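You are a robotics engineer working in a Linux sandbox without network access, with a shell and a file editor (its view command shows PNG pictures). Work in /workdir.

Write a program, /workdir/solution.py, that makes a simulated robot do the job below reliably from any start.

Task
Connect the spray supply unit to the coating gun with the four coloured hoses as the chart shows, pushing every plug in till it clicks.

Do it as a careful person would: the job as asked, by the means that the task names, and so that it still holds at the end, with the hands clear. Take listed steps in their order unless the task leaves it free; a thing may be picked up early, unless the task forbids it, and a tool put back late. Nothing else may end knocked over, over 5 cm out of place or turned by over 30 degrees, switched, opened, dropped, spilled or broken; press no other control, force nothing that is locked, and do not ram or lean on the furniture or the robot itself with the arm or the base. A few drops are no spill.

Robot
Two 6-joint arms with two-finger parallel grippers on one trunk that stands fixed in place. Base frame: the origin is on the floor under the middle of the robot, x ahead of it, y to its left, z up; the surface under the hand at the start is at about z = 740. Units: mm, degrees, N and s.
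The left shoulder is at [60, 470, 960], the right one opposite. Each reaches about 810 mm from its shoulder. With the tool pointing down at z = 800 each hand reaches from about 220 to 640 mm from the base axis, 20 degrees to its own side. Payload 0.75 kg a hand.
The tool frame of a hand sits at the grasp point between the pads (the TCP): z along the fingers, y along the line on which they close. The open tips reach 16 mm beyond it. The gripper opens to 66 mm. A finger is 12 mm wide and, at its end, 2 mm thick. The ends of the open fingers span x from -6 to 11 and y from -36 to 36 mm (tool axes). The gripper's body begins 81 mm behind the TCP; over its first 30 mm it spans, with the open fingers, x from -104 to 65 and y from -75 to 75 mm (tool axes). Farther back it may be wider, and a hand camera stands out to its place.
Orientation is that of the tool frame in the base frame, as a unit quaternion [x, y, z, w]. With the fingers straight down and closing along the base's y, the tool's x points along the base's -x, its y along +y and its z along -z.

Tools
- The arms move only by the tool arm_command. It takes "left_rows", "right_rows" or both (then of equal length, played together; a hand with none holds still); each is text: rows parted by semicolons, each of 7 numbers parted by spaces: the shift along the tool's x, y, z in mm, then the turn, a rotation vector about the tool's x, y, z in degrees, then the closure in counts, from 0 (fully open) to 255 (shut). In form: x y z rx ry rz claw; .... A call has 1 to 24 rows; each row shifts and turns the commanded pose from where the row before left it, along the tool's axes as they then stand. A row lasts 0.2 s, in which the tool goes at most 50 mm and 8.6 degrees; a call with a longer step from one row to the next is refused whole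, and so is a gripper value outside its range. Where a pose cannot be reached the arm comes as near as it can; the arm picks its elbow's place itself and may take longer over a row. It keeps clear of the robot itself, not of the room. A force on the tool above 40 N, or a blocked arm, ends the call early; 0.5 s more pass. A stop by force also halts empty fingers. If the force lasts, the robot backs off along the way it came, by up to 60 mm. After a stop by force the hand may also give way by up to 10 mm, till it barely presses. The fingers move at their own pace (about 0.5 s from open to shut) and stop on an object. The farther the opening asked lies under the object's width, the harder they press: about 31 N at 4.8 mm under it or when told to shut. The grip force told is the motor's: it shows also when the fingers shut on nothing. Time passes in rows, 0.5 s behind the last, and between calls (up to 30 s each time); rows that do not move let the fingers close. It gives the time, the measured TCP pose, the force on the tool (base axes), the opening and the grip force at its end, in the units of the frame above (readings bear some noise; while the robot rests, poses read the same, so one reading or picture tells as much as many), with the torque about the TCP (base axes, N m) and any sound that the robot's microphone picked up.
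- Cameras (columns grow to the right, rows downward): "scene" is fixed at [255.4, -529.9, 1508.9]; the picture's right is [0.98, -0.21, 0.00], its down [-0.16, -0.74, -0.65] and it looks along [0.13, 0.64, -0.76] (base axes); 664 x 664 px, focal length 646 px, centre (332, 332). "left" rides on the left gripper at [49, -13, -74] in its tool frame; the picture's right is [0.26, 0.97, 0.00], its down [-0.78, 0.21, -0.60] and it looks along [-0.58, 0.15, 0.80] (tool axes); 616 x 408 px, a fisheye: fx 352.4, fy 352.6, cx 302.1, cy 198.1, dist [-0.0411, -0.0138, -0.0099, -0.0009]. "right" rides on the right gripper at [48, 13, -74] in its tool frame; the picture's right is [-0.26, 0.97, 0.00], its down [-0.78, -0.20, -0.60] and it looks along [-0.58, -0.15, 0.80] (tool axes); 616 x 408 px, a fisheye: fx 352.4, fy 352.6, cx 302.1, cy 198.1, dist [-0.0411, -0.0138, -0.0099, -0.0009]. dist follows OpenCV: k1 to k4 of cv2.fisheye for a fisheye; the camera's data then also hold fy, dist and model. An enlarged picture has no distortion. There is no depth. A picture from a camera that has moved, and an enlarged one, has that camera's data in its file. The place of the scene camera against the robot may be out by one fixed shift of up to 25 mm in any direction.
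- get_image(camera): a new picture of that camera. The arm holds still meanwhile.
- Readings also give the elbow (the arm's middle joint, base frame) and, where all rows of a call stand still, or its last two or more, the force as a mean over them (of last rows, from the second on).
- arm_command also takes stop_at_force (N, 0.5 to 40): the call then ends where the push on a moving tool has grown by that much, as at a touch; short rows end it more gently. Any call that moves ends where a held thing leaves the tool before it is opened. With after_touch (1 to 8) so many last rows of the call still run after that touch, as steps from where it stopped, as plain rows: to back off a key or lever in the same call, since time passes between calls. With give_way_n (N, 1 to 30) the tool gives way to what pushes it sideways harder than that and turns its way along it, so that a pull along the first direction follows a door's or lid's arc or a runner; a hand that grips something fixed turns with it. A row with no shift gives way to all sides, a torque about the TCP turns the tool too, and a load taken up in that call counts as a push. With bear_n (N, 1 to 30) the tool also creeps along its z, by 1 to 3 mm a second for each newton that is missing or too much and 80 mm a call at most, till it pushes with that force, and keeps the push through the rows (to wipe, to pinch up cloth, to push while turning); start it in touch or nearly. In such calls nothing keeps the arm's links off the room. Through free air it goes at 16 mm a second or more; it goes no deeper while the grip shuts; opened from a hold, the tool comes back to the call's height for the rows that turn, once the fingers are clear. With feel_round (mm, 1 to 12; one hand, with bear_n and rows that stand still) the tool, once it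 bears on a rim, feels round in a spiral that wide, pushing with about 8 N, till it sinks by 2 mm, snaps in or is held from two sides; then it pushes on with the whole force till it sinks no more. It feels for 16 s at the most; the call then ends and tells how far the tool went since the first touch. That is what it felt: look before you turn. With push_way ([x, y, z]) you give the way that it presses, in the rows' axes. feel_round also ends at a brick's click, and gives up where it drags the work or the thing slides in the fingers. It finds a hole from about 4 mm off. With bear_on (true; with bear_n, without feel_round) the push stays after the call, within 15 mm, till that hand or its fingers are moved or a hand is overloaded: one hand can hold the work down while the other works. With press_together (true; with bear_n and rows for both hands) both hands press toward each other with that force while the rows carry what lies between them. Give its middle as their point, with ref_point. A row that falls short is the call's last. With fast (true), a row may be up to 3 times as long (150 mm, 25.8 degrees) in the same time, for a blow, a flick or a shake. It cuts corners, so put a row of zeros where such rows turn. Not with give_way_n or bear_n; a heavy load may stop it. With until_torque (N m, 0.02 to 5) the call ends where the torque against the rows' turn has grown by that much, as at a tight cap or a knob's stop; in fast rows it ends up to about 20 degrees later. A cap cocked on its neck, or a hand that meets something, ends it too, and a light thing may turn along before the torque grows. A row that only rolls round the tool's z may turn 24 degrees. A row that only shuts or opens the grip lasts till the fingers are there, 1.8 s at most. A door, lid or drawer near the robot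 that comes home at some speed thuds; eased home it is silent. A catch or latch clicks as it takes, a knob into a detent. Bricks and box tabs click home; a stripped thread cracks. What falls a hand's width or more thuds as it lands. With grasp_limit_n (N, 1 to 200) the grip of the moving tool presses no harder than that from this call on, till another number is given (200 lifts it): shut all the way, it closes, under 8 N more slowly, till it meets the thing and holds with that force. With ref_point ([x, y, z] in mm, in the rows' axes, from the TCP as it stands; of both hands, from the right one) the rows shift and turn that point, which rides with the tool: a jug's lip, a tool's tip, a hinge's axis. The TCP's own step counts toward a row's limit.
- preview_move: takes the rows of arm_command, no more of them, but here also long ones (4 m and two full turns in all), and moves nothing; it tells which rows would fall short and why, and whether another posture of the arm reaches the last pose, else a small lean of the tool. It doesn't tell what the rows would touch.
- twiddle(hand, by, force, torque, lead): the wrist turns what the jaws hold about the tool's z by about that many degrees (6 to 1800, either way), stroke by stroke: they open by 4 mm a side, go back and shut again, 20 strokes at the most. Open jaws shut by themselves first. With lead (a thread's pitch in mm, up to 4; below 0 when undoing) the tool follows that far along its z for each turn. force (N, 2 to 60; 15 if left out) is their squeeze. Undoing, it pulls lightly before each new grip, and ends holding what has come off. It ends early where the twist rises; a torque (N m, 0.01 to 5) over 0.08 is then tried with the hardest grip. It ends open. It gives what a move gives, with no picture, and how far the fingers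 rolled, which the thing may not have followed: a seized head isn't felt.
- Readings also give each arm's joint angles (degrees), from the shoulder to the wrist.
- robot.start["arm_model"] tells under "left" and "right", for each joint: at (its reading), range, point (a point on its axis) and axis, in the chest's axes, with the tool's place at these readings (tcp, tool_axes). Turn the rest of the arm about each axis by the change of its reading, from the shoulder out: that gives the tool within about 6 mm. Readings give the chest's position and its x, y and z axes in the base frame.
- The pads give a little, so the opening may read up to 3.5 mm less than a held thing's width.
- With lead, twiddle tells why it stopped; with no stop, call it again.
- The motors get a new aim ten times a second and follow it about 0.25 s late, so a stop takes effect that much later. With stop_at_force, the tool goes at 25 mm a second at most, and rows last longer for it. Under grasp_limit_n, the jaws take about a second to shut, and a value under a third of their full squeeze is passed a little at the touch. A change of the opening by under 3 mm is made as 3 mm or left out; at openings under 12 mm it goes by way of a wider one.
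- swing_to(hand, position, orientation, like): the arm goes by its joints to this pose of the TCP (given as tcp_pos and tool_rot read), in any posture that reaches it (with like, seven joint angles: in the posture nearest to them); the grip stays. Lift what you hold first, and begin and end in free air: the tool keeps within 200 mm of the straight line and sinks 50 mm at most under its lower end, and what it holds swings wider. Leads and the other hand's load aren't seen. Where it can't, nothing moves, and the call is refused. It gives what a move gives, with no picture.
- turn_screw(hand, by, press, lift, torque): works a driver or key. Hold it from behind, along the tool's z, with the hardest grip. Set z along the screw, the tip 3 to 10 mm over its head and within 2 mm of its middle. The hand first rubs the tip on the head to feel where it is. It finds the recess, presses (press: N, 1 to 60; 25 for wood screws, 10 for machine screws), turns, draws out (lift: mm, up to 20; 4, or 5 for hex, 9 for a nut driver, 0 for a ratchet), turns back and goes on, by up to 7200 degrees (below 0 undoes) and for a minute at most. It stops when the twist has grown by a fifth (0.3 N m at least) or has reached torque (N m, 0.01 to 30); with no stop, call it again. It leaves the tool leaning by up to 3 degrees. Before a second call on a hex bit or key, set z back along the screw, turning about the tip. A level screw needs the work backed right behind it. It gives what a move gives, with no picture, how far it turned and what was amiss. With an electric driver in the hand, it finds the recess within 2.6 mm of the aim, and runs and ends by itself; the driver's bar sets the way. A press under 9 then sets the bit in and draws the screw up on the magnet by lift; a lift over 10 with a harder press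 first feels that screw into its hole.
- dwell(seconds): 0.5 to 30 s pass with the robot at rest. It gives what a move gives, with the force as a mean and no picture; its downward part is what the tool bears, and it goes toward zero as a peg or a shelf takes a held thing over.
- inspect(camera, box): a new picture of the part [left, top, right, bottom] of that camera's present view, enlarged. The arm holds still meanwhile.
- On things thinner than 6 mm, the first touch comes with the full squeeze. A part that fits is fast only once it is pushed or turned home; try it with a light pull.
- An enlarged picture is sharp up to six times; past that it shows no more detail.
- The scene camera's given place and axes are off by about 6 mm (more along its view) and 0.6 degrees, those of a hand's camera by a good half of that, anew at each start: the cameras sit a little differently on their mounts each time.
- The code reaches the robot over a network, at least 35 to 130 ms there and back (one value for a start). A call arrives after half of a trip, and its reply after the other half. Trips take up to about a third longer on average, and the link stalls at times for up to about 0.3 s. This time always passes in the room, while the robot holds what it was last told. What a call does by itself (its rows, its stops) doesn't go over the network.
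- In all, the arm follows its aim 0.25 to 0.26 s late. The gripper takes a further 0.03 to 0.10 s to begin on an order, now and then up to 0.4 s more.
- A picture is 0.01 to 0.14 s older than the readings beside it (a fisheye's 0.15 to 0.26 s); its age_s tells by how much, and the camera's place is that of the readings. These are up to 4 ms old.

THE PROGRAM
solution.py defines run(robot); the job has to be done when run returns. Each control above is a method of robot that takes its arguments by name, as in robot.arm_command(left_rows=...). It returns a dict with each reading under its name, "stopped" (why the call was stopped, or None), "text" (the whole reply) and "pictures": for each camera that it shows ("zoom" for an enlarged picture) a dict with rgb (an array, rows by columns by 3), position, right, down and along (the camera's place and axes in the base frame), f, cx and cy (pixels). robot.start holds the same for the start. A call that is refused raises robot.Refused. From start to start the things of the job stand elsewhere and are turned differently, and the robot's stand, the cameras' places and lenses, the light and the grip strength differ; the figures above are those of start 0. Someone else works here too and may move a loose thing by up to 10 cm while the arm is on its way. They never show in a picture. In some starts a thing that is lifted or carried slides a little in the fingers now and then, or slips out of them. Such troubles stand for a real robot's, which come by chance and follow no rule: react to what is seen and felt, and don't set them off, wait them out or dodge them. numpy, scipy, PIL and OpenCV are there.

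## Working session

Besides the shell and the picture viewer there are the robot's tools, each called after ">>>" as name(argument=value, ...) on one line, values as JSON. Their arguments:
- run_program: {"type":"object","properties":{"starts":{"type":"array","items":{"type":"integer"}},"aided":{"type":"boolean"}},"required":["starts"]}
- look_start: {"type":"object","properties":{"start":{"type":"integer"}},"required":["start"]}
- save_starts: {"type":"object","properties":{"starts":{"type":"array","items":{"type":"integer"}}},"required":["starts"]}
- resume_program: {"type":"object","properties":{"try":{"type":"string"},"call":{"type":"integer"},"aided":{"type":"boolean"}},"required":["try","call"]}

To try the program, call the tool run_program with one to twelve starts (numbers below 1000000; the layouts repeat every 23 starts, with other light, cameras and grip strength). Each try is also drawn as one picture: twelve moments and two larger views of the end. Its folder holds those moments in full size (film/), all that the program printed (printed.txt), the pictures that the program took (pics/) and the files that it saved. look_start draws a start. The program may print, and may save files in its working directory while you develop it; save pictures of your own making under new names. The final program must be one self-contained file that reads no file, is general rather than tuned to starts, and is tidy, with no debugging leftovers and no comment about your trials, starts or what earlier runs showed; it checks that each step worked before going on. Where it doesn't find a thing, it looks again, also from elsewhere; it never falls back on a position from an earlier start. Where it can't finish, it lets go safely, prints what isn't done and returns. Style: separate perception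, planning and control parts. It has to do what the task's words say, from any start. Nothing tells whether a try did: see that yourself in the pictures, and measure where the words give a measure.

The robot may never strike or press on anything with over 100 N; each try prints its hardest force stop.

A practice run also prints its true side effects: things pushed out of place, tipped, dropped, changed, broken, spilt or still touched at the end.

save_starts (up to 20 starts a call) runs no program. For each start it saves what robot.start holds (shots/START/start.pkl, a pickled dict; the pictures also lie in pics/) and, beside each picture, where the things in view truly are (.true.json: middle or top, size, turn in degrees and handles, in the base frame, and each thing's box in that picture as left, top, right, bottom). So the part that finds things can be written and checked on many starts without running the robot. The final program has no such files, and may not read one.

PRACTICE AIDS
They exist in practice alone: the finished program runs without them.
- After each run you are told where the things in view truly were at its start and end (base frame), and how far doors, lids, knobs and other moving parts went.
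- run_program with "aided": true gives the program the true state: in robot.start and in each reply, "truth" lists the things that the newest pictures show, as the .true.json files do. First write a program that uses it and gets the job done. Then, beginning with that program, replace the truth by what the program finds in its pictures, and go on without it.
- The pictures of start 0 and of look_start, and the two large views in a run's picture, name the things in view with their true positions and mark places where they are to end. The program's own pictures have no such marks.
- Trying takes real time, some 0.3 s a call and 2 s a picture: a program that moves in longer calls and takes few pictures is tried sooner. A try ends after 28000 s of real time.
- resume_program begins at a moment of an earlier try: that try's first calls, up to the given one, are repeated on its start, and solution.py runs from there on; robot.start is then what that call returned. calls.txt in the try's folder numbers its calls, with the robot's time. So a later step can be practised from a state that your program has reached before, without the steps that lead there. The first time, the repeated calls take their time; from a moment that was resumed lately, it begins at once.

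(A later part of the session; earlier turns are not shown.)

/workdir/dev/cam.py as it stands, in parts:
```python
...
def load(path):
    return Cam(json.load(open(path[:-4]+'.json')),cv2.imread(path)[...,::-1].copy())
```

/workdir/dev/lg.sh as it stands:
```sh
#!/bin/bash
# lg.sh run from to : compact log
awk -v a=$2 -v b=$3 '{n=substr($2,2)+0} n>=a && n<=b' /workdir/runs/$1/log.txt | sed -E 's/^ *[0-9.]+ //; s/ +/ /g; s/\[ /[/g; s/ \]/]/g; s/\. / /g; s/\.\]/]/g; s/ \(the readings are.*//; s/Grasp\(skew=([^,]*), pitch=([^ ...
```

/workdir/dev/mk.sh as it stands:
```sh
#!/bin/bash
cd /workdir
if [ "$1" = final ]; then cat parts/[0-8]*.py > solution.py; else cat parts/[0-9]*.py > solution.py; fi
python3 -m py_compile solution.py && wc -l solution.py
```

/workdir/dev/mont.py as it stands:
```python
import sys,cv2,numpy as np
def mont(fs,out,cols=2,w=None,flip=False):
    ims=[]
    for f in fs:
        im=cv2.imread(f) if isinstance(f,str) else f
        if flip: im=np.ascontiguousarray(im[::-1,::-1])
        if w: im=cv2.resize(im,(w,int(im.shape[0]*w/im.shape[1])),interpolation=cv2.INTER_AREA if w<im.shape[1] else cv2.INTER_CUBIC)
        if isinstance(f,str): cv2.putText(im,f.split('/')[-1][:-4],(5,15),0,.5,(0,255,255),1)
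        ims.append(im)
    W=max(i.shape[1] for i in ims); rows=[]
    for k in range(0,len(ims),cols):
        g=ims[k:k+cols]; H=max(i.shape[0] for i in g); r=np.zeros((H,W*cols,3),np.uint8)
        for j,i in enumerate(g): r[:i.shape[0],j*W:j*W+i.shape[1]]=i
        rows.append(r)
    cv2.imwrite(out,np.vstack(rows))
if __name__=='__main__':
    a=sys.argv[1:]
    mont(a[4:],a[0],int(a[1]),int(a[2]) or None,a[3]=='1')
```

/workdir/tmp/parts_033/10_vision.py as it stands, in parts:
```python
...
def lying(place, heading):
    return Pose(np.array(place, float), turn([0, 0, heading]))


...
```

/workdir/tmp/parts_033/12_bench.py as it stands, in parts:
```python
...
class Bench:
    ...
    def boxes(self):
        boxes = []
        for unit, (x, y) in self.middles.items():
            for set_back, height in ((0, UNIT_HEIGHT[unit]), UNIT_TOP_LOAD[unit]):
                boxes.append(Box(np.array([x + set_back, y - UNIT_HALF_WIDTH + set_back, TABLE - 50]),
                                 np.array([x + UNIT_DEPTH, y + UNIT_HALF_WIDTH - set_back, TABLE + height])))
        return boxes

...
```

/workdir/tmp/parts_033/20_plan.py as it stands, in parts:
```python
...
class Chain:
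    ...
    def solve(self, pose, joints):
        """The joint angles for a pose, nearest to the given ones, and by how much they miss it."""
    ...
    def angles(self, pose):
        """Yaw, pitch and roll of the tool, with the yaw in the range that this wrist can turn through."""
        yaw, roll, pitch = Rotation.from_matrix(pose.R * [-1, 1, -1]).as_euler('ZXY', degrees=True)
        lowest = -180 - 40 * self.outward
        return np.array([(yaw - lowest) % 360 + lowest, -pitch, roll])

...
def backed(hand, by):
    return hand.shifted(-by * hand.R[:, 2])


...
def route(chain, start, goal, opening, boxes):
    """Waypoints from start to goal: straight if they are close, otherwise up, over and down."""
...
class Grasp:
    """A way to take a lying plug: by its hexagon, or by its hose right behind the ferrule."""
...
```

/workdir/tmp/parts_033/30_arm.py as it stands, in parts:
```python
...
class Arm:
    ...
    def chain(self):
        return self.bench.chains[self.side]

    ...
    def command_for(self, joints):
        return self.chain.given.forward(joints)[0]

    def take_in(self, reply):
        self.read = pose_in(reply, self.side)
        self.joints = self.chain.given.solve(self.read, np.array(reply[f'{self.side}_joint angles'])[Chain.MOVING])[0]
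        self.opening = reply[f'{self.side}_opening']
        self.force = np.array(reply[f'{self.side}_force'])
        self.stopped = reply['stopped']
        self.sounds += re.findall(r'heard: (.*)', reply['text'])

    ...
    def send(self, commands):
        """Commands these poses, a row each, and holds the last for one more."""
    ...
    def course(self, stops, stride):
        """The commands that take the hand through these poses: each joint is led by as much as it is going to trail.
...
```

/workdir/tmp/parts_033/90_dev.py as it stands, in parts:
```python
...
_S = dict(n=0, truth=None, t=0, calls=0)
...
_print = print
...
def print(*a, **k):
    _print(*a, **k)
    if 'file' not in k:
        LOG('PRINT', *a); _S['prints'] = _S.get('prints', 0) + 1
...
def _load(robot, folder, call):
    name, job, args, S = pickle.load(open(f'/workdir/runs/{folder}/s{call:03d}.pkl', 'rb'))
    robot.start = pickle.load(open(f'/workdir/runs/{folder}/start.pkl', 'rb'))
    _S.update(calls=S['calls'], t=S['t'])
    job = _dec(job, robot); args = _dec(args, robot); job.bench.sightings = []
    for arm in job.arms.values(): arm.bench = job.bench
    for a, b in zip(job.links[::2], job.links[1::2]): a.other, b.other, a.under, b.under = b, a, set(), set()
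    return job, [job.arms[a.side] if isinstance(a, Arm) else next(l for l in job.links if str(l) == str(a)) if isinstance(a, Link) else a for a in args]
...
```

View /workdir/tmp/m.png

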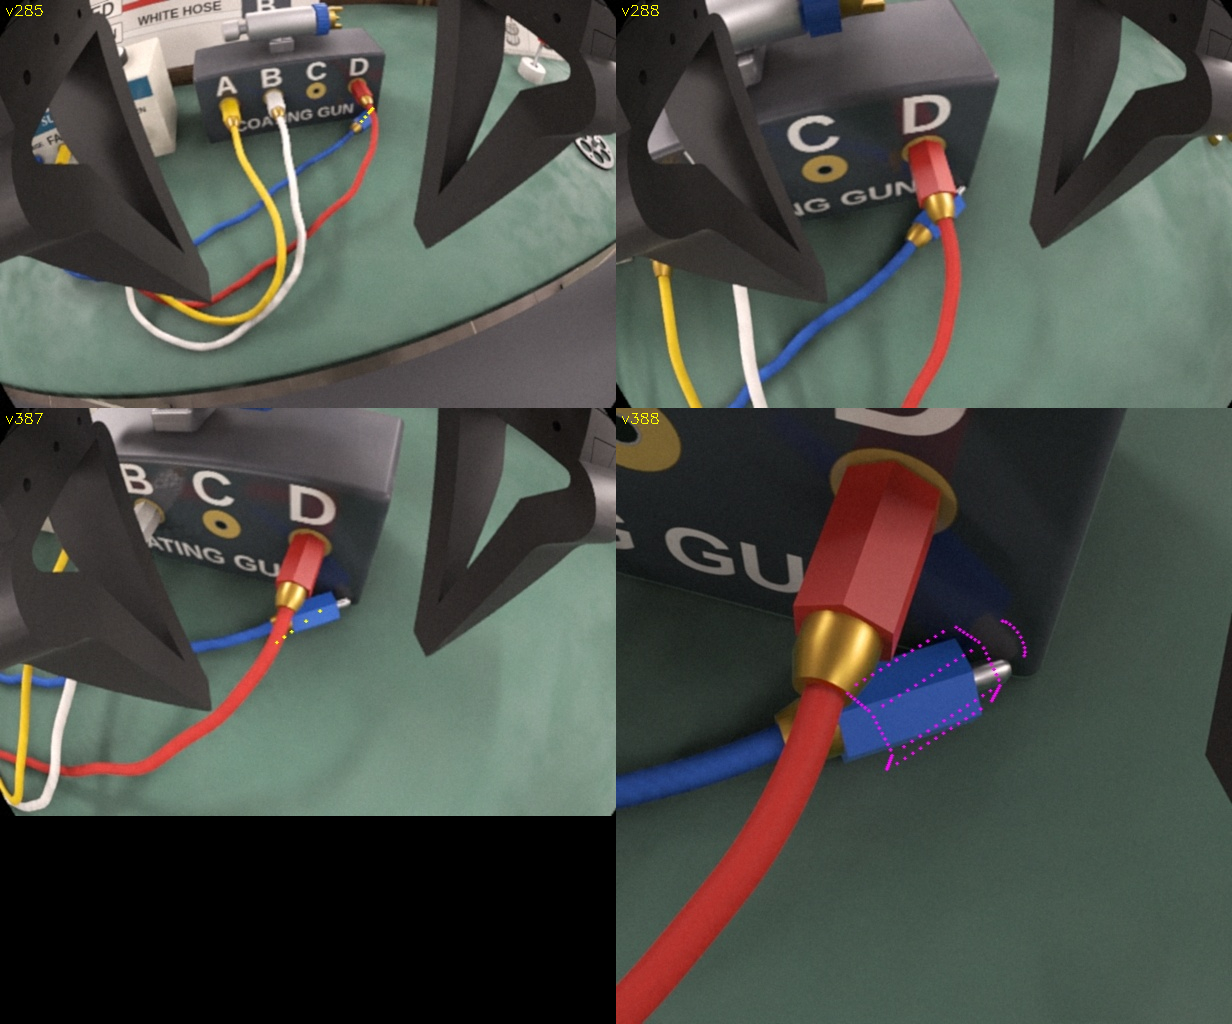

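```bash
cd /workdir/runs/034_start108; ls | grep -v -E '^[vrs][0-9]' ; awk '$1>=212 && $1<=233 && $2==0 {printf "%s stop%s q:", $1,$3; for(i=4;i<=9;i++) printf " %.1f",$i; printf "  dq:"; for(i=10;i<=15;i++) printf " %.1f",$i; print ""}' raw.txt; sed -n '219,223p' calls.txt | cut -c1-400; python3 - <<'E'
import pickle
s=pickle.load(open('start.pkl','rb')); print(s['arm_model']['left']['range'], s['arm_model']['left']['at'])
E
```

```text
calls.txt
film
film.png
log.txt
pics
printed.txt
raw.txt
solution.py
start.pkl
212 stop0 q: 9.0 16.7 145.0 156.6 20.5 -80.5  dq: -0.2 -0.2 -0.7 -1.5 0.1 1.0
214 stop0 q: 9.2 21.1 142.7 158.1 22.2 -82.4  dq: 0.1 0.0 -0.6 -0.1 0.4 0.2
215 stop0 q: 9.9 24.7 140.4 160.2 23.2 -83.8  dq: 0.0 -0.0 -0.5 -0.1 0.6 0.1
216 stop0 q: 9.9 24.6 140.3 160.1 23.8 -83.5  dq: 0.1 -0.0 -0.4 0.0 0.0 -0.2
217 stop0 q: 10.1 25.2 140.0 161.0 22.9 -84.1  dq: -0.1 0.1 -0.4 -0.5 0.4 0.0
218 stop0 q: 9.9 25.2 139.9 159.5 23.1 -83.3  dq: 0.1 0.0 -0.4 1.0 0.2 -0.8
219 stop0 q: 7.9 12.1 147.4 149.1 18.3 -74.4  dq: -0.1 -1.5 0.2 0.3 0.2 -0.2
220 stop0 q: 7.9 12.1 147.5 149.7 18.4 -74.9  dq: -0.1 -1.5 0.1 -0.3 0.1 0.3
221 stop0 q: 8.8 0.6 147.7 95.0 8.0 -18.3  dq: 11.7 15.7 -20.9 -94.3 28.9 103.5
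222 stop0 q: -15.1 4.5 161.9 135.9 58.5 -81.6  dq: 23.9 -4.6 -14.3 -40.9 -50.2 63.3
223 stop0 q: -40.1 36.3 158.3 111.7 110.3 -107.1  dq: 24.9 -32.6 3.4 24.2 -51.4 25.5
224 stop0 q: -42.7 42.1 155.6 106.2 116.4 -111.5  dq: 2.6 -6.6 2.5 5.4 -5.8 4.4
225 stop0 q: -42.6 42.3 155.5 106.2 116.7 -111.8  dq: 2.5 -6.8 2.6 5.4 -6.1 4.7
226 stop0 q: -42.6 42.5 155.4 106.2 116.8 -111.8  dq: -25.3 8.7 -1.5 -26.8 -8.9 -8.7
227 stop0 q: -24.4 33.2 151.8 130.5 113.7 -96.9  dq: -18.3 8.5 3.4 -24.3 3.5 -14.9
228 stop0 q: -26.9 17.1 134.9 93.7 94.1 -113.9  dq: 37.0 -28.4 -12.7 -90.1 -7.5 120.7
229 stop0 q: 4.9 -15.8 121.6 13.9 65.8 -18.1  dq: 5.2 4.5 0.6 -10.4 20.8 24.8
230 stop0 q: 12.8 -1.5 106.7 4.2 92.2 9.2  dq: -2.7 -9.8 15.6 -0.7 -5.6 -2.5
231 stop0 q: 14.6 8.4 88.6 4.9 99.9 11.3  dq: -1.9 -10.7 17.9 -0.8 -7.3 -2.1
232 stop0 q: 12.8 -1.6 107.1 4.5 92.1 9.3  dq: -2.8 -11.2 15.8 -1.0 -5.7 -2.7
233 stop0 q: 14.6 8.3 89.3 4.8 99.4 11.3  dq: -1.8 -10.6 17.6 -0.4 -7.0 -1.9
219 357.3 s arm_command
220 358.1 s swing_to
221 359.5 s arm_command
222 361.4 s arm_command
223 363.2 s arm_command
[[-175.0, 175.0], [-104.0, 70.0], [0.0, 0.0], [2.0, 178.0], [-175.0, 175.0], [-105.0, 126.0], [-175.0, 175.0]] [36.8, -9.7, 0.01, 94.03, -0.06, 96.29, 36.66]
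```

```bash
cd /workdir/runs; python3 - <<'E'
import numpy as np,glob,re
for f in sorted(glob.glob('03[234]_*/raw.txt')):
    a=np.loadtxt(f); q=a[:,3:9]
    m=(q[:,4]<30)|(np.abs(q[:,3])>80)
    if m.any(): print(f[:13], ' '.join('%d%s:(%.0f,%.0f)'%(r[0],'lr'[int(r[1])],r[6],r[7]) for r in a[m][::max(1,m.sum()//7)]))
E
grep -h -E 'plan .*(along=-31|roll=-?(18|25|30|38))' 03[234]_*/log.txt | grep -v ' 0$' | sed -E 's/.*plan //; s/Grasp\(skew=([^,]*), pitch=([^,]*), roll=([^,]*), along=([^,]*), opening=([^)]*)\)/G(\1,\2,\3,\4,\5)/' | sort | awk '{printf "%s %s %s; ",substr($1,1,1),$2,$4}'
```

```text
032_start88/r 174l:(-51,21) 176l:(-50,21) 178l:(-47,21) 179l:(-44,21) 180l:(-45,21) 181l:(-45,21) 182l:(-34,29) 183l:(-34,29) 289l:(-40,30)
033_start69/r 61l:(-2,28) 114l:(-39,22) 119l:(-33,24) 163l:(19,29) 256l:(-42,27) 307l:(-118,19) 334l:(-33,19) 339l:(-29,22)
033_start70/r 222l:(-33,30) 253l:(28,29) 254l:(28,29) 299r:(-49,30)
033_start72/r 57l:(-38,23) 81r:(-18,21) 89r:(-10,24) 113l:(-51,30) 134l:(-4,16) 172l:(-31,20) 186l:(47,19) 224l:(-32,28)
033_start73/r 4l:(-31,28) 98l:(-48,27) 108l:(-23,21) 138r:(-15,29) 168l:(-28,24) 286l:(4,25) 291l:(2,23) 339l:(-30,27) 363l:(-26,29)
033_start74/r 4l:(-37,29) 115l:(-42,18) 124l:(-24,29) 180l:(-34,15) 200l:(-34,25) 212l:(-19,29) 297l:(-53,26) 309l:(-32,29)
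033_start75/r 61l:(-4,29) 108l:(-44,26) 112l:(-32,28) 114l:(-31,29) 282l:(-77,20) 286l:(-69,19) 288l:(-65,20) 290l:(-48,26)
033_start76/r 104l:(-30,30) 109l:(-38,28) 185l:(-37,27) 191l:(-31,28) 263l:(-54,24) 268l:(-67,21) 327l:(-39,23) 333l:(-30,24)
033_start79/r 4l:(-29,23) 65l:(-12,29) 121l:(-23,27) 138l:(1,28) 179l:(-6,25) 194l:(-35,17) 250l:(44,22) 277l:(-21,23)
033_start82/r 55l:(1,26) 114l:(-34,24) 119l:(-28,26) 170l:(-32,29) 255r:(-15,28) 260r:(-12,29) 286l:(-98,21) 311l:(-29,22) 315l:(-24,24)
033_start84/r 223l:(-55,27) 226l:(-60,26) 228l:(-60,26) 230l:(-52,30) 310l:(-81,26) 314l:(-77,27) 337l:(-30,28)
033_start86/r 134r:(-22,30) 271l:(-80,27) 273l:(-82,26) 275l:(-76,28) 277l:(-75,28) 298l:(-36,28) 300l:(-32,30)
033_start90/r 83r:(-31,26) 87r:(-27,28) 91r:(-22,27) 93r:(-20,28) 95r:(-19,28) 97r:(-22,27) 168l:(-25,27) 171l:(-22,29) 173l:(-22,29)
034_start100/ 60l:(-1,27) 88r:(-34,20) 92r:(-29,22) 95r:(-27,22) 98r:(-28,22) 156l:(-0,30) 259l:(7,19) 262l:(7,18)
034_start101/ 82r:(-24,29) 111l:(-44,29) 113l:(-37,29) 115l:(-35,30) 255l:(-39,25) 257l:(-36,25) 259l:(-34,26) 260l:(-32,27) 261l:(-30,27) 262l:(-31,27)
034_start103/ 60l:(1,30) 143r:(4,23) 150r:(6,27) 156r:(5,26) 257l:(-45,26) 303l:(91,19) 310l:(90,20) 336l:(-20,27)
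034_start104/ 69l:(-1,29) 176r:(-70,17) 186r:(-58,17) 192r:(-66,16) 218l:(-31,30) 277l:(-36,25) 298l:(-26,23)
034_start105/ 58l:(1,27) 110l:(-32,25) 115l:(-28,26) 165l:(-44,26) 170l:(-37,28) 277l:(-115,22) 282l:(-105,18) 285l:(-84,20)
034_start106/ 4l:(-41,29) 117l:(-63,25) 150r:(-37,23) 201l:(-65,21) 214l:(-32,24) 225l:(-44,22) 248l:(-52,20) 305l:(-35,14)
034_start107/ 216l:(-54,30) 218l:(-58,28) 219l:(-60,27) 220l:(-61,27) 221l:(-59,28) 222l:(-60,28) 303l:(-80,27) 305l:(-70,26) 307l:(-67,25) 308l:(-66,25) 309l:(-66,25) 310l:(-65,25)
034_start108/ 4l:(-37,30) 100l:(-58,25) 112l:(-26,28) 163l:(-37,26) 196l:(-17,30) 214l:(158,22) 221l:(95,8) 228l:(94,94)
034_start110/ 53l:(7,28) 81r:(-41,19) 86r:(-31,19) 89r:(-29,20) 92r:(-32,20) 113l:(-23,29) 262l:(-24,24) 265l:(-21,25)
034_start112/ 261r:(-87,31) 267r:(-95,29) 345r:(-75,24) 359r:(-82,21) 364r:(-84,21) 371r:(-98,43) 379r:(-94,40)
034_start114/ 53l:(1,28) 107l:(-32,25) 112l:(-27,28) 223l:(125,23) 227l:(115,22) 251l:(-40,27) 302l:(-33,20) 307l:(-26,24)
034_start94/r 53l:(0,30) 55l:(-0,25) 60l:(-0,26) 109l:(-40,26) 113l:(-36,27) 115l:(-34,27) 252l:(-32,24) 256l:(-28,24) 258l:(-27,25) 260l:(-26,25)
l G(-20,22,-18,-3,28) 13.9; l G(0,-15,-38,-31,15) 13.8; l G(0,0,-25,7,22) 12.3; l G(0,0,-38,-31,15) 7.0; l G(0,0,-38,-31,15) 7.0; l G(0,15,-30,-31,15) 7.2; l G(0,15,-30,-31,15) 7.2; r G(0,0,20,-31,15) 13.1; r G(10,15,18,-3,28) 9.7; r G(180,-15,-38,-31,15) 9.8; 
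```

```bash
cd /workdir; W=170 dev/lg.sh 034_start112 280 460 | grep -E 'CONNECT|PRINT|stand_out|plan|grip |push|bench' | awk '/stand_out/{printf "%s%s%s ",$1,substr($3,1,1),$4; next}{print ""; printf "%s",$0}' | grep -v '^$' | cut -c1-230; W=170 dev/lg.sh 034_start112 0 40 | grep bench
```

```text
#282 plan right G(0,22,0,-3,22) cost 1.5 True 168
#287 r grip 0 16.0
#299 PUSH socket [461 -120 792.1] sup 0.68 vs bench [-2.3 0.9 1.6] roll -0 grip [-4.4 -0.4 13] [-0.1 22 0]
#302 r push 17 off [-0.7 0.3 0.5] [-0.1 0.4 -0.7] dq [-1 4 -8 6 8 -1] F [-1.2 0.1 3.1] ['snap'] stopped in row 4 (right hand): force at 40 N
#303 r grip 26 25.9#309b1.6 #310y1.8 #311r2.2 #312w1.7 #316b1.5 #317y2.0 #318rinf #319w1.5 #322b1.5 #323y1.7 #324rnan #325w2.1 #328b1.7 #329ynan #330rinf #331w1.9 #334b1.6 #335y2.1 #336rinf #337w1.9 
#337 PRINT red hose to socket 4 of the gun unit: the plug is no longer home
#337 CONNECT red hose to socket 4 of the gun unit 2 
#340 plan right G(0,38,0,-7,28) cost 1.6 True 0
#344 plan right G(0,38,0,-3,28) cost 2.0 True 409
#347 r grip 28 27.8
#349 PRINT red hose to socket 4 of the gun unit: the plug is not where it was expected
#349 CONNECT red hose to socket 4 of the gun unit 3 
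#352 plan right G(0,30,0,-7,22) cost 2.1 True 0
#356 plan right G(0,38,0,-3,28) cost 1.5 True 423
#365 r grip 0 16.0
#376 PUSH socket [460.1 -165.6 790.9] sup 0.00 vs bench [-3.3 1.3 0.4] roll 0 grip [-19.1 -0.3 7.9] [0.3 48.1 -0.3]
#380 r push 17 off [1.7 0.1 1.3] [0.1 -0.3 -0.3] dq [-3 3 -6 -1 2 0] F [6.9 8.2 -4.7] ['snap'] 
#381 r grip 26 25.6#387b1.8 #388y1.8 #389r2.4 #390w1.9 #394b6.7 #395y2.2 #396r1.6 #397w3.1 #400b7.1 #401y1.8 #402rnan #403w3.3 #406b7.1 #407ynan #408r1.2 #409w3.0 #412b6.0 #413y2.1 #414r1.5 #415w2.8 
#415 PRINT blue hose to socket 3 of the gun unit: the plug is no longer home
#415 CONNECT blue hose to socket 3 of the gun unit 4 
#418 plan right G(0,22,0,-7,28) cost 0.8 True 0
#422 plan right G(0,30,0,-3,28) cost 0.0 True 121
#427 r grip 0 15.7
#428 r push -2 off [-9 45.7 0.4] [-0.1 20.4 -2.4] dq [0 2 2 3 -0 -3] F [-3 -5.1 -3.9] ['snap', 'pop'] 
#437 PUSH socket [460.9 -120 792.1] sup 0.66 vs bench [-2.5 0.9 1.6] roll -0 grip [-2.2 -0.4 12] [-0 23.7 0]
#440 r push 17 off [-0.8 0.2 -0.4] [0.2 0.4 -0.6] dq [-2 4 -5 7 3 -1] F [-1.4 0.4 3.2] ['snap'] stopped in row 4 (right hand): force at 40 N
#441 r grip 26 25.9#447b1.4 #448y1.6 #449r2.0 #450w2.2 #454b2.3 #455y2.3 #456r1.7 #457w3.0 
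#3 bench {'supply': array([456.8, 146])} left range(0, 4) off [-0.2 -0.1 -0.2 2.4 -0.8 0.8] [-0 0 0]
#5 bench {'supply': array([460.2, 141.1])} left [1 2 3] off [-0.4 -0 -0.1 2.7 -1.4 0] [0.1 -0 -0.2]
#7 bench {'supply': array([459.2, 141.5])} left [0 1 2 3] off [-0.4 -0 -0.1 2.8 -1.4 0.2] [-0.1 0.4 -0.6]
#9 bench {'supply': array([461.9, 141])} left [2 3] off [-0.5 0.2 -0.5 2.7 -1.4 0] [-0.6 0.5 -0.2]
#18 bench {'supply': array([461.6, 140.7]), 'gun': array([461.5, -107])} right range(0, 4) off [-0.1 0 -0.2 0.4 -1.1 -0.6] [-0.1 -0 0.1]
#20 bench {'supply': array([462.3, 141.3]), 'gun': array([462.4, -97.8])} right [1 2 3] off [-0.2 -0.1 -0.1 1.1 -1.9 -1.5] [-0 -0 -0.5]
#22 bench {'supply': array([462.4, 141.4]), 'gun': array([462.5, -99.7])} right [0 1 2 3] off [-0.3 -0.2 0.1 1.1 -1.8 -1.5] [-0.1 0.4 -0.5]
#24 bench {'supply': array([463.1, 141.9]), 'gun': array([463.4, -97.9])} right [0 1 2 3] off [-0.2 0 -0.2 1.1 -1.8 -1.5] [-0.4 0.3 -0.1]
```

```bash
cd /workdir; grep -E 'heard|CONNECT' runs/034_start112/log.txt | cut -c1-110 | tail -22; W=200 dev/lg.sh 034_start112 279 306 | cut -c1-170 | grep -E 'move|grip|fit_plug|found|SLIDE'; cd runs;  python3 ../dev/mont.py ../tmp/m.png 3 420 0 034_start112/v280.jpg 034_start112/v281.jpg 034_start112/v284.jpg 034_start112/v314.jpg 034_start112/v318.jpg 034_start112/v394.jpg
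```

```text
156.3 #100     ['heard: snap'] None
174.9 #109 CONNECT white hose to socket 2 of the gun unit 1 
204.4 #130     ['heard: snap'] stopped in row 3 (right hand): the force on the tool passed its limit at 40 N (
208.2 #133 CONNECT white hose to socket 4 of the supply unit 1 
243.2 #156     ['heard: snap'] None
260.7 #165 CONNECT red hose to socket 4 of the gun unit 1 
291.4 #185     ['heard: snap'] stopped in row 4 (right hand): the force on the tool passed its limit at 40 N (
295.6 #188 CONNECT red hose to socket 3 of the supply unit 1 
330.9 #211     ['heard: snap'] None
343.5 #219 CONNECT blue hose to socket 1 of the supply unit 1 
380.4 #241     ['heard: snap'] None
384.2 #244 CONNECT blue hose to socket 3 of the gun unit 1 
395.4 #250 CONNECT blue hose to socket 3 of the gun unit 2 
426.7 #270     ['heard: pop'] None
436.6 #276 CONNECT blue hose to socket 3 of the gun unit 3 
473.4 #302     ['heard: snap'] stopped in row 4 (right hand): the force on the tool passed its limit at 40 N (
516.6 #337 CONNECT red hose to socket 4 of the gun unit 2 
537.4 #349 CONNECT red hose to socket 4 of the gun unit 3 
578.6 #380     ['heard: snap'] None
619.9 #415 CONNECT blue hose to socket 3 of the gun unit 4 
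642.1 #428     ['heard: pop'] None
654.0 #440     ['heard: snap'] stopped in row 4 (right hand): the force on the tool passed its limit at 40 N (
#279 r move [365.2 -155.6 841.2] [-60 -10 0] err [-1.1 -0.2 -0.9] [-0.4 0 0.6] F [13.4 10.8 -3.1] open 65.9
#280 found v280 blue [362.5 -198.4 748.6] head -75 match 0.87 TRUE [356.0, -198.0, 749.0] yaw -74.0 tilt 91 ERR [6.5 -0.4 -0.4]
#281 fit_plug v281 blue [363 -195.4 752.7] head -74.3 tilt 1.5 moved [0.5 3 4.2] inhand [-47.7 -21 80.9] pitch -10.7 sup 0.75 match 0.79 TRUE [356.0, -198.0, 749.0] yaw -
#282 SLIDE [12.2 -43.3 -0]
#283 r move [358.5 -179.4 796.5] [-74.3 22 0] err [0.5 -0.7 0.2] [0.2 0 -0.2] F [2.8 4.7 4.9] open 21.4
#284 fit_plug v284 blue [363.3 -194.9 751.9] head -74.4 tilt 1.1 moved [0.3 0.5 -0.8] inhand [2.5 -0.6 46.8] pitch 20.8 sup 0.78 match 0.62 TRUE [356.0, -198.0, 749.0] ya
#285 r move [360.6 -185.4 779] [-74.4 22 0] err [-0.3 -0.2 0.2] [0.2 -0.1 -0] F [2.3 4.8 4.3] open 21.4
#286 r move [362.5 -191.9 762.4] [-74.4 22 0] err [0.6 1.5 0.9] [-0.2 -0.3 0] F [1.6 3.8 4.9] open 21.4
#287 r grip 0 16.0
#288 r move [375.4 -234.2 770.8] [-74.3 22.1 0.2] err [-0.5 0.8 -0.4] [0.2 -0.1 -0.1] F [10 13.2 -7.8] open 16.0
#289 r move [369 -213.6 821.3] [-74.4 22 0.4] err [-1.1 1.8 -0.1] [0 -0 0.4] F [-2.3 -4 -9.5] open 16.0
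#291 fit_plug v291 blue [370.3 -215.1 808.5] head -73.2 tilt 0.0 moved [0.8 -1.2 -2.7] inhand [0.8 0.5 13.8] pitch 22.0 sup 0.80 match 0.91 TRUE [363.0, -218.0, 807.0] ya
#292 r move [402.7 -116.3 803] [-0.6 24 0] err [0.6 -0.8 0] [-0.1 -0 -0.3] F [-10 -11.2 4.1] open 15.7
#293 fit_plug v293 blue [408.6 -116.7 790.4] head -0.7 tilt 2.1 moved [0 -0 -0] inhand [0.8 0.4 13.8] pitch 22.0 sup 0.80 match 0.90 TRUE [403.0, -119.0, 788.0] yaw -1.0 
#294 r move [402.7 -128.2 803.1] [-0.2 24 -0.2] err [-0 -1.2 -2.4] [-0.4 0.2 0.3] F [9.9 15.1 -7.1] open 15.7
#295 fit_plug v295 blue [407.9 -128.8 787.6] head 0.3 tilt 1.9 moved [0 -0 -0] inhand [0.8 0.4 13.8] pitch 21.9 sup 0.81 match 0.90 TRUE [402.0, -132.0, 786.0] yaw 0.0 ti
#296 r move [402.7 -104.2 803.1] [-0.2 23.9 -0.2] err [0.6 -0.9 -0] [0 -0 -0.3] F [-10.1 -13.6 2.7] open 15.7
#297 fit_plug v297 blue [407.9 -104.4 790.3] head -0.3 tilt 2.0 moved [-0.1 0 0.1] inhand [0.8 0.4 13.7] pitch 22.0 sup 0.84 match 0.90 TRUE [402.0, -107.0, 788.0] yaw 0.
#298 r move [417 -120 804.8] [-0.1 24 -0.2] err [-0.5 0.1 -0.6] [0.1 0.2 -0] F [10.9 15 -7.1] open 15.7
#299 fit_plug v299 blue [421.5 -119.4 791.2] head -0.0 tilt 1.8 moved [0 0 0] inhand [0.8 0.4 13.7] pitch 22.0 sup 0.86 match 0.90 TRUE [416.0, -122.0, 789.0] yaw 0.0 til
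#299 PUSH socket [461 -120 792.1] sup 0.68 vs bench [-2.3 0.9 1.6] roll -0 grip [-4.4 -0.4 13] [-0.1 22 0]
#300 r move [430.4 -120.4 805.4] [-0.1 24 -0.2] err [1.5 -0.7 0.1] [0.3 -0 -0] F [-11.6 -12.5 2.5] open 15.7
#301 r move [438.9 -120.4 805.4] [-0.1 24 -0.2] err [-2.9 -0 -0.7] [-0.2 0.4 0] F [-16.3 -15.6 1.7] open 15.7
#303 r grip 26 25.9
#304 r move [416.7 -119.1 869.3] [-0.7 23.6 -0.3] err [0.8 2.3 11.3] [0.8 -0.9 0.1] F [12.8 13.2 -5.1] open 25.9
#305 anchor moved [-2 -0.8 -1.7]
#306 r move [270 -500 990] [0 -0 0] err [-1 -1.4 4.1] [-0.2 -0.9 0.1] F [1.1 2 -8.8] open 25.9[ WARN:0@0.033] global loadsave.cpp:275 findDecoder imread_('034_start112/v314.jpg'): can't open/read file: check file path/integrity
Traceback (most recent call last):
  File "/workdir/runs/../dev/mont.py", line 18, in <module>
    mont(a[4:],a[0],int(a[1]),int(a[2]) or None,a[3]=='1')
    ~~~~^^^^^^^^^^^^^^^^^^^^^^^^^^^^^^^^^^^^^^^^^^^^^^^^^^
  File "/workdir/runs/../dev/mont.py", line 7, in mont
    if w: im=cv2.resize(im,(w,int(im.shape[0]*w/im.shape[1])),interpolation=cv2.INTER_AREA if w<im.shape[1] else cv2.INTER_CUBIC)
                                  ^^^^^^^^
AttributeError: 'NoneType' object has no attribute 'shape'
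```

View /workdir/tmp/m.png

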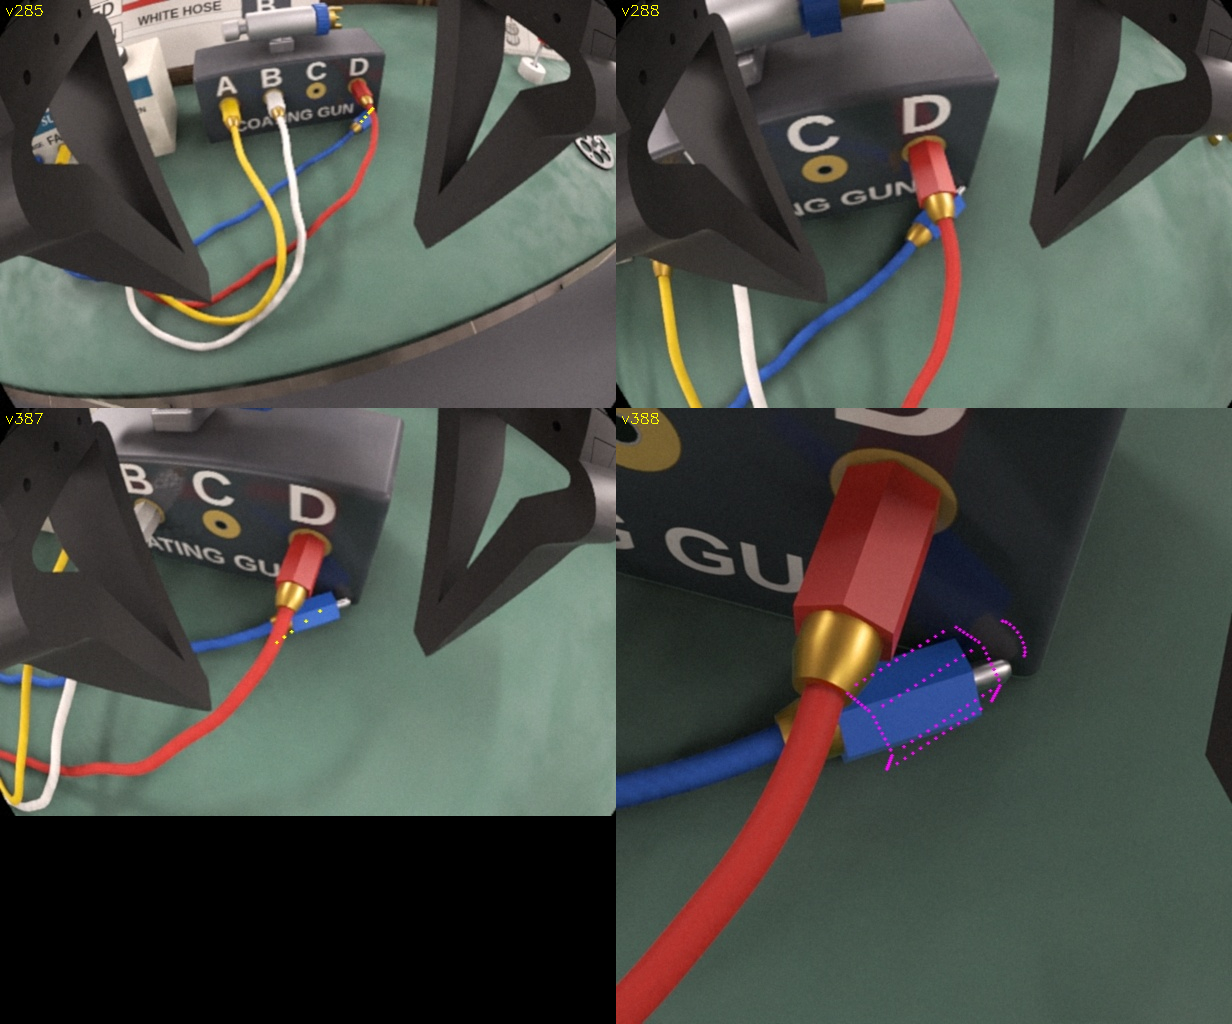

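```bash
cd /workdir; cat > parts/95_exp.py <<'E'
def experiment(robot):
    now = robot.start
    job, (link, *_) = _load(robot, '034_start108', 202)
    arm = job.arms['left']; arm.take_in(now); arm.asked_opening = 0
    arm.command = arm.command_for(arm.joints + np.array([-0.1, -1.5, 0.1, -0.3, 0.1, 0.3]))
    hand = backed(lying([371.8, 382.4, 748.5], 67.74) @ Grasp(0, 0, -38, -31, 15).upright, 34)
    stops = route(arm.chain, arm.pose, hand, 5, job.boxes())
    for s in stops: _print(s.p, arm.chain.angles(s))
    commands, joints, runs = arm.course(stops, 30.0)
    q = arm.joints
    for c in commands:
        q = arm.chain.given.solve(c, q)[0]; _print(q)
    rows = arm.rows(arm.command, commands)
    _print(robot.preview_move(left_rows=';'.join(rows))['text'])
    arm.send(commands)
    _print(_S['text'])
E
dev/mk.sh
```

```text
1941 solution.py
```

>>> resume_program(try="034_start108", call=220)

```text
start 108: the program ran to its end; ended at 360 s after 2 calls; force stops 4, the hardest at 40 N; side effects: sg red hose is still touched; picture: runs/035_start108/film.png
truly, at the start (base frame, mm): blue spray hose middle [405.0, 76.0, 745.0]; blue hose plug middle [394.0, 332.0, 747.0], turned 2.0 degrees; blue hose plug middle [410.0, -180.0, 747.0], turned 179.0 degrees; yellow spray hose middle [246.0, 188.0, 744.0]; yellow hose plug middle [254.0, 444.0, 747.0], turned -2.0 degrees; yellow hose plug middle [237.0, -69.0, 747.0], turned 178.0 degrees; red spray hose middle [419.0, 208.0, 744.0]; red hose plug middle [451.0, 462.0, 747.0], turned -8.0 degrees; red hose plug middle [367.0, -41.0, 747.0], turned 164.0 degrees; white spray hose middle [332.0, 225.0, 744.0]; white hose plug middle [366.0, 479.0, 747.0], turned -8.0 degrees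; white hose plug middle [298.0, -30.0, 747.0], turned 172.0 degrees; brass basket nut middle [462.0, -320.0, 746.0], turned 90.0 degrees; hose chart middle [695.0, 167.0, 885.0], turned -91.0 degrees
truly, at the end (base frame, mm): blue spray hose middle [390.0, 77.0, 747.0]; blue hose plug middle [359.0, 331.0, 749.0], turned 6.0 degrees; blue hose plug middle [414.0, -179.0, 749.0], turned -177.0 degrees; yellow spray hose middle [317.0, 222.0, 769.0]; yellow hose plug middle [444.0, 318.0, 790.0], turned -90.0 degrees; yellow hose plug middle [443.0, 119.0, 790.0], turned -91.0 degrees; red spray hose middle [377.0, 180.0, 773.0]; red hose plug middle [403.0, 412.0, 830.0], turned -25.0 degrees; red hose plug middle [444.0, -19.0, 790.0], turned -92.0 degrees; white spray hose middle [315.0, 154.0, 769.0]; white hose plug middle [444.0, 226.0, 790.0], turned -90.0 degrees; white hose plug middle [444.0, 73.0, 790.0], turned -90.0 degrees; basket top plate middle [352.0, -400.0, 752.0], turned -90.0 degrees; basket frame middle [442.0, -570.0, 788.0], turned -90.0 degrees; glass basket tube middle [372.0, -723.0, 787.0], turned -90.0 degrees; brass basket nut middle [462.0, -430.0, 746.0], turned 90.0 degrees
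[383.1 396.7 839. ] [ 67.6  -0.3 -37.6]
[361.5 357.3 841.4] [67.7 -0.   0. ]
[361.5 357.3 792.5] [67.7 -0.   0. ]
[  7.3   4.4 148.3 140.4  14.7 -65.6]
[  6.8  -1.  149.  125.4  11.7 -50.5]
[ 10.4  -1.8 145.   67.1   7.   10.2]
[ 13.1   0.4 141.1  20.4  13.5  59.1]
[ 15.4   1.5 137.    7.6  21.9  73.8]
[ 17.5   3.3 132.7   3.1  30.4  80.1]
[ 19.3   5.7 128.2   1.2  38.7  83.5]
[ 20.9   8.6 123.7   0.4  46.6  85.8]
[ 20.9  12.2 125.5   0.4  41.1  85.7]
[ 20.9  16.1 126.2   0.5  36.5  85.2]
left hand would fall short: row 3 (row 3: the arm can't take that pose from this posture; short by 4.0 mm and 2.0 degrees; another posture of the arm reaches the last pose)
t: 359.7
left_tcp_pos: [382.6, 391.8, 843.3]
left_tool_rot: [-0.517, 0.803, -0.243, 0.167]
left_force: [0.5, 3.3, -3.9]
left_moment: [-0.26, 0.04, -0.16]
left_opening: 5.3
left_gripper_force: 32.7
left_joint angles: [9.1, -0.2, 0.0, 147.3, 94.7, 7.7, -17.9]
left_elbow: [118.2, 460.9, 1259.9]
left hand out of reach, approached as far as the arm can: row 3 (row 3: the arm can't take that pose from this posture; short by 4.0 mm and 2.0 degrees)
right_tcp_pos: [262.3, -498.9, 987.8]
right_tool_rot: [-0.006, 1.0, 0.019, -0.017]
right_force: [1.0, 0.1, -0.9]
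right_moment: [0.02, 0.0, 0.02]
right_opening: 66.1
right_gripper_force: 0.0
right_joint angles: [-9.9, -26.3, 0.0, 129.4, 1.8, 79.3, -11.0]
right_elbow: [-17.9, -456.0, 1255.0]
left joints allow a turn about the tool's z of: [160.0, -190.0]
chest position: [-0.1, 0.0, 960.1]
chest axes: [[1.0, 0.0, 0.0], [0.0, 1.0, 0.0], [0.0, 0.0, 1.0]]
stops so far: 4, the hardest at 40 N
real 5 s from 19:55:52, sim 360 s, 204 calls {'preview_move': array([1. , 0.5]), 'arm_command': array([1. , 4.2])}
```

```bash
cd /workdir; rm parts/95_exp.py; for s in 103 106; do echo == $s; n=$(grep -n 'fingers are 0' runs/034_start$s/log.txt | head -1 | sed -E 's/.*#([0-9]+).*/\1/'); W=175 dev/lg.sh 034_start$s $((n-25)) $n | grep -v -E 'fit_ring|spot|found' | tail -26; done
```

```text
== 103
#186 l move [374.3 264 958.3] [0 -18 0] err [0.8 -0.1 -2.6] [0.2 0.4 -0.1] F [12.3 -8.5 -1.4] open 65.8
#188 l move [287.9 -39.8 910.1] [-15 6 0] err [0 -0.2 -0.5] [0.3 -0.4 0.2] F [-10.2 27.5 -3.7] open 65.8
#190 l move [374.3 379 958.3] [0 -18 0] err [0.5 0.3 3.2] [-0.2 -0.4 -0.1] F [-13.8 1.8 -3.4] open 65.8
#192 l move [270 500 990] [0 -0 0] err [0.5 -1.6 1.8] [-0 -1 -0] F [12.3 0.2 5] open 65.8
#193 r move [368.8 -126.3 966.8] [0 -18 0] err [2.5 0.8 -5] [0.1 0.7 -0.1] F [-15.4 -13.7 -4.7] open 65.8
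#194 CONNECT red hose to socket 4 of the gun unit 1 
#195 plan right G(20,15,10,-7,28) cost 7.6 True 0
#196 r move [417.2 -51.1 842] [0 -10 0] err [-2 -2.2 -1.2] [-0.3 0.4 -0.1] F [-15.8 -18.9 1.7] open 65.8
#198 fit_plug v198 red [467.5 -62.4 750.6] head -89.0 tilt -0.2 moved [-0.6 1.1 2.1] inhand [-67.2 -9 79.4] pitch 0.2 sup 0.78 match 0.92 TRUE [470.0, -62.0, 747.0] yaw -89.0 
#199 plan right G(20,15,10,-7,28) cost 7.6 True 206
#200 r move [456.8 -50.4 796.3] [-69 15 10] err [-0.1 -0.5 -0.3] [0.1 0 -0.1] F [3 4.3 5.1] open 27.8
#201 fit_plug v201 red [467.6 -63.1 749.5] head -88.8 tilt -0.7 moved [0.1 -0.7 -1.2] inhand [-1.9 -2.1 49.2] pitch 11.3 sup 0.87 match 0.92 TRUE [470.0, -62.0, 747.0] yaw -89
#202 r move [461.4 -54.4 778] [-68.8 15 10] err [-0.7 -0.1 -1.2] [-0.4 0.5 -0] F [-14 -15.8 4.8] open 27.8
#203 r move [465.6 -57.5 761.8] [-68.8 15 10] err [2 1.3 3.6] [0.4 -0.2 0.1] F [-0.2 -0.2 5.2] open 27.8
#204 r move [465.6 -57.5 761.8] [-68.8 15 10] err [0.5 1.6 0.4] [0.2 -0.2 0.1] F [-3.2 -4.5 3.6] open 27.8
#205 r grip 19.0 19.2
#206 r move [465.9 -57.6 760.9] [-68.8 15 10] err [1.2 0.7 2.7] [0 -0.1 -0.2] F [-9.1 -10 0.4] open 19.2
#207 r grip 0 0.0
#208 r grip 28 28.0
#209 r move [450.9 -43.1 836.3] [-69.1 14.7 10.7] err [-1.7 -1.9 -15.5] [-1 1.1 -0.2] F [3.9 4.7 -7.7] open 28.0
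#210 anchor moved [-2.7 2.7 4]
#210 PRINT red hose to socket 4 of the gun unit: the fingers are 0 mm apart, so they do not hold the plug
#210 CONNECT red hose to socket 4 of the gun unit 2 
== 106
#210 PUSH socket [452.6 271.7 792.6] sup 0.80 vs bench [-3.4 -0 2.1] roll 0 grip [-4.8 -0 16.3] [0.4 20.2 -0.1]
#211 l move [421.4 271.7 809.2] [0.4 22.2 0] err [-0.7 -0 0.3] [0.3 0 0.1] F [-11.1 6 2.7] open 13.9
#212 l move [429.9 271.7 809.2] [0.4 22.2 0] err [-2.2 -0.1 -0.9] [-0.1 0.2 0.1] F [-15.6 8.6 3.8] open 13.9
#213 [] stopped in row 4 (left hand): force at 40 N
#213 l push 17 off [-0.4 -0.8 2.8] [-0.1 0.2 1] dq [0 1 -8 8 10 1] F [3.4 -1.8 0.4] [] stopped in row 4 (left hand): force at 40 N
#214 l push 20 off [2.9 -0.4 3.7] [-0.3 -0.6 -0.1] dq [-4 -0 -5 0 -2 -5] F [10.5 -7.6 -6.2] [] 
#215 [] stopped in row 3 (left hand): force at 40 N
#215 l push -2 off [-2.8 0.4 6.7] [-0.9 -1.9 -0.2] dq [-13 7 -16 -4 -8 -9] F [-13.8 8.4 2.2] [] stopped in row 3 (left hand): force at 40 N
#216 l push -10 off [-14.2 -1.7 5.9] [-0.4 -1 -0.2] dq [-0 -0 -4 -2 1 0] F [-3.1 0 -3.8] [] 
#217 l move [391.4 271.7 808.4] [0.4 22.2 0] err [9.5 -3.4 8.5] [-0.7 -1.7 -0.1] F [11.3 -8.1 -6.1] open 13.7
#218 anchor moved [-5.8 2.2 -3.3]
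#219 l move [408.4 271.7 808.4] [0.4 22.2 0] err [-0.7 0.9 0] [-0.3 -0 -0.2] F [-10.6 6.6 3.1] open 13.7
#220 fit_plug v220 red [412 272.7 787.8] head -0.6 tilt -2.3 moved [-1.2 0.1 -4.4] inhand [3.9 0.1 20.5] pitch 24.5 sup 0.85 match 0.90 TRUE [415.0, 273.0, 786.0] yaw -2.0 til
#220 PUSH socket [452.6 271.9 792.5] sup 0.79 vs bench [-3.4 0.1 2] roll 0 grip [-5 -0 20.3] [0.9 24.5 -0.4]
#221 l move [421.1 271.8 813] [0.9 26.5 -0.3] err [0.4 -2.4 0.2] [-0.2 -0.1 -0.3] F [-8.3 6.7 4.7] open 13.7
#222 l move [421.1 271.8 813] [0.9 26.5 -0.3] err [-0.2 0.9 -0.7] [0 0.3 0.2] F [-10.8 7.5 2.4] open 13.7
#223 l move [429.6 271.8 813] [0.9 26.5 -0.3] err [-2.3 -0.1 -0.8] [-0.1 0.4 0] F [-15.8 8.8 5] open 13.7
#224 [] stopped in row 4 (left hand): force at 40 N
#224 l push 17 off [-0.7 -2.4 3.6] [-0 -0.2 0.6] dq [4 -1 -6 4 9 4] F [0.7 -0.6 2.3] [] stopped in row 4 (left hand): force at 40 N
#225 [] stopped in row 4 (left hand): the held thing left the tool; the commanded pose is now the measured one
#225 l push 20 off [10 -2.6 9.9] [-0.6 -1.2 0.5] dq [-6 -1 -19 8 5 -11] F [-0.3 1.2 1] [] stopped in row 4 (left hand): the held thing left the tool; the commanded pose is now
#226 l grip 28 27.7
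#227 l move [413.1 270.1 883.8] [1.5 27.6 -0.6] err [-0.6 2.1 2.8] [0 -0.4 0] F [11.9 -8.2 -6] open 28.1
#228 anchor moved [-2.5 0.7 -1.4]
#228 PRINT red hose to socket 3 of the supply unit: the fingers are 0 mm apart, so they do not hold the plug
#228 CONNECT red hose to socket 3 of the supply unit 2 
```

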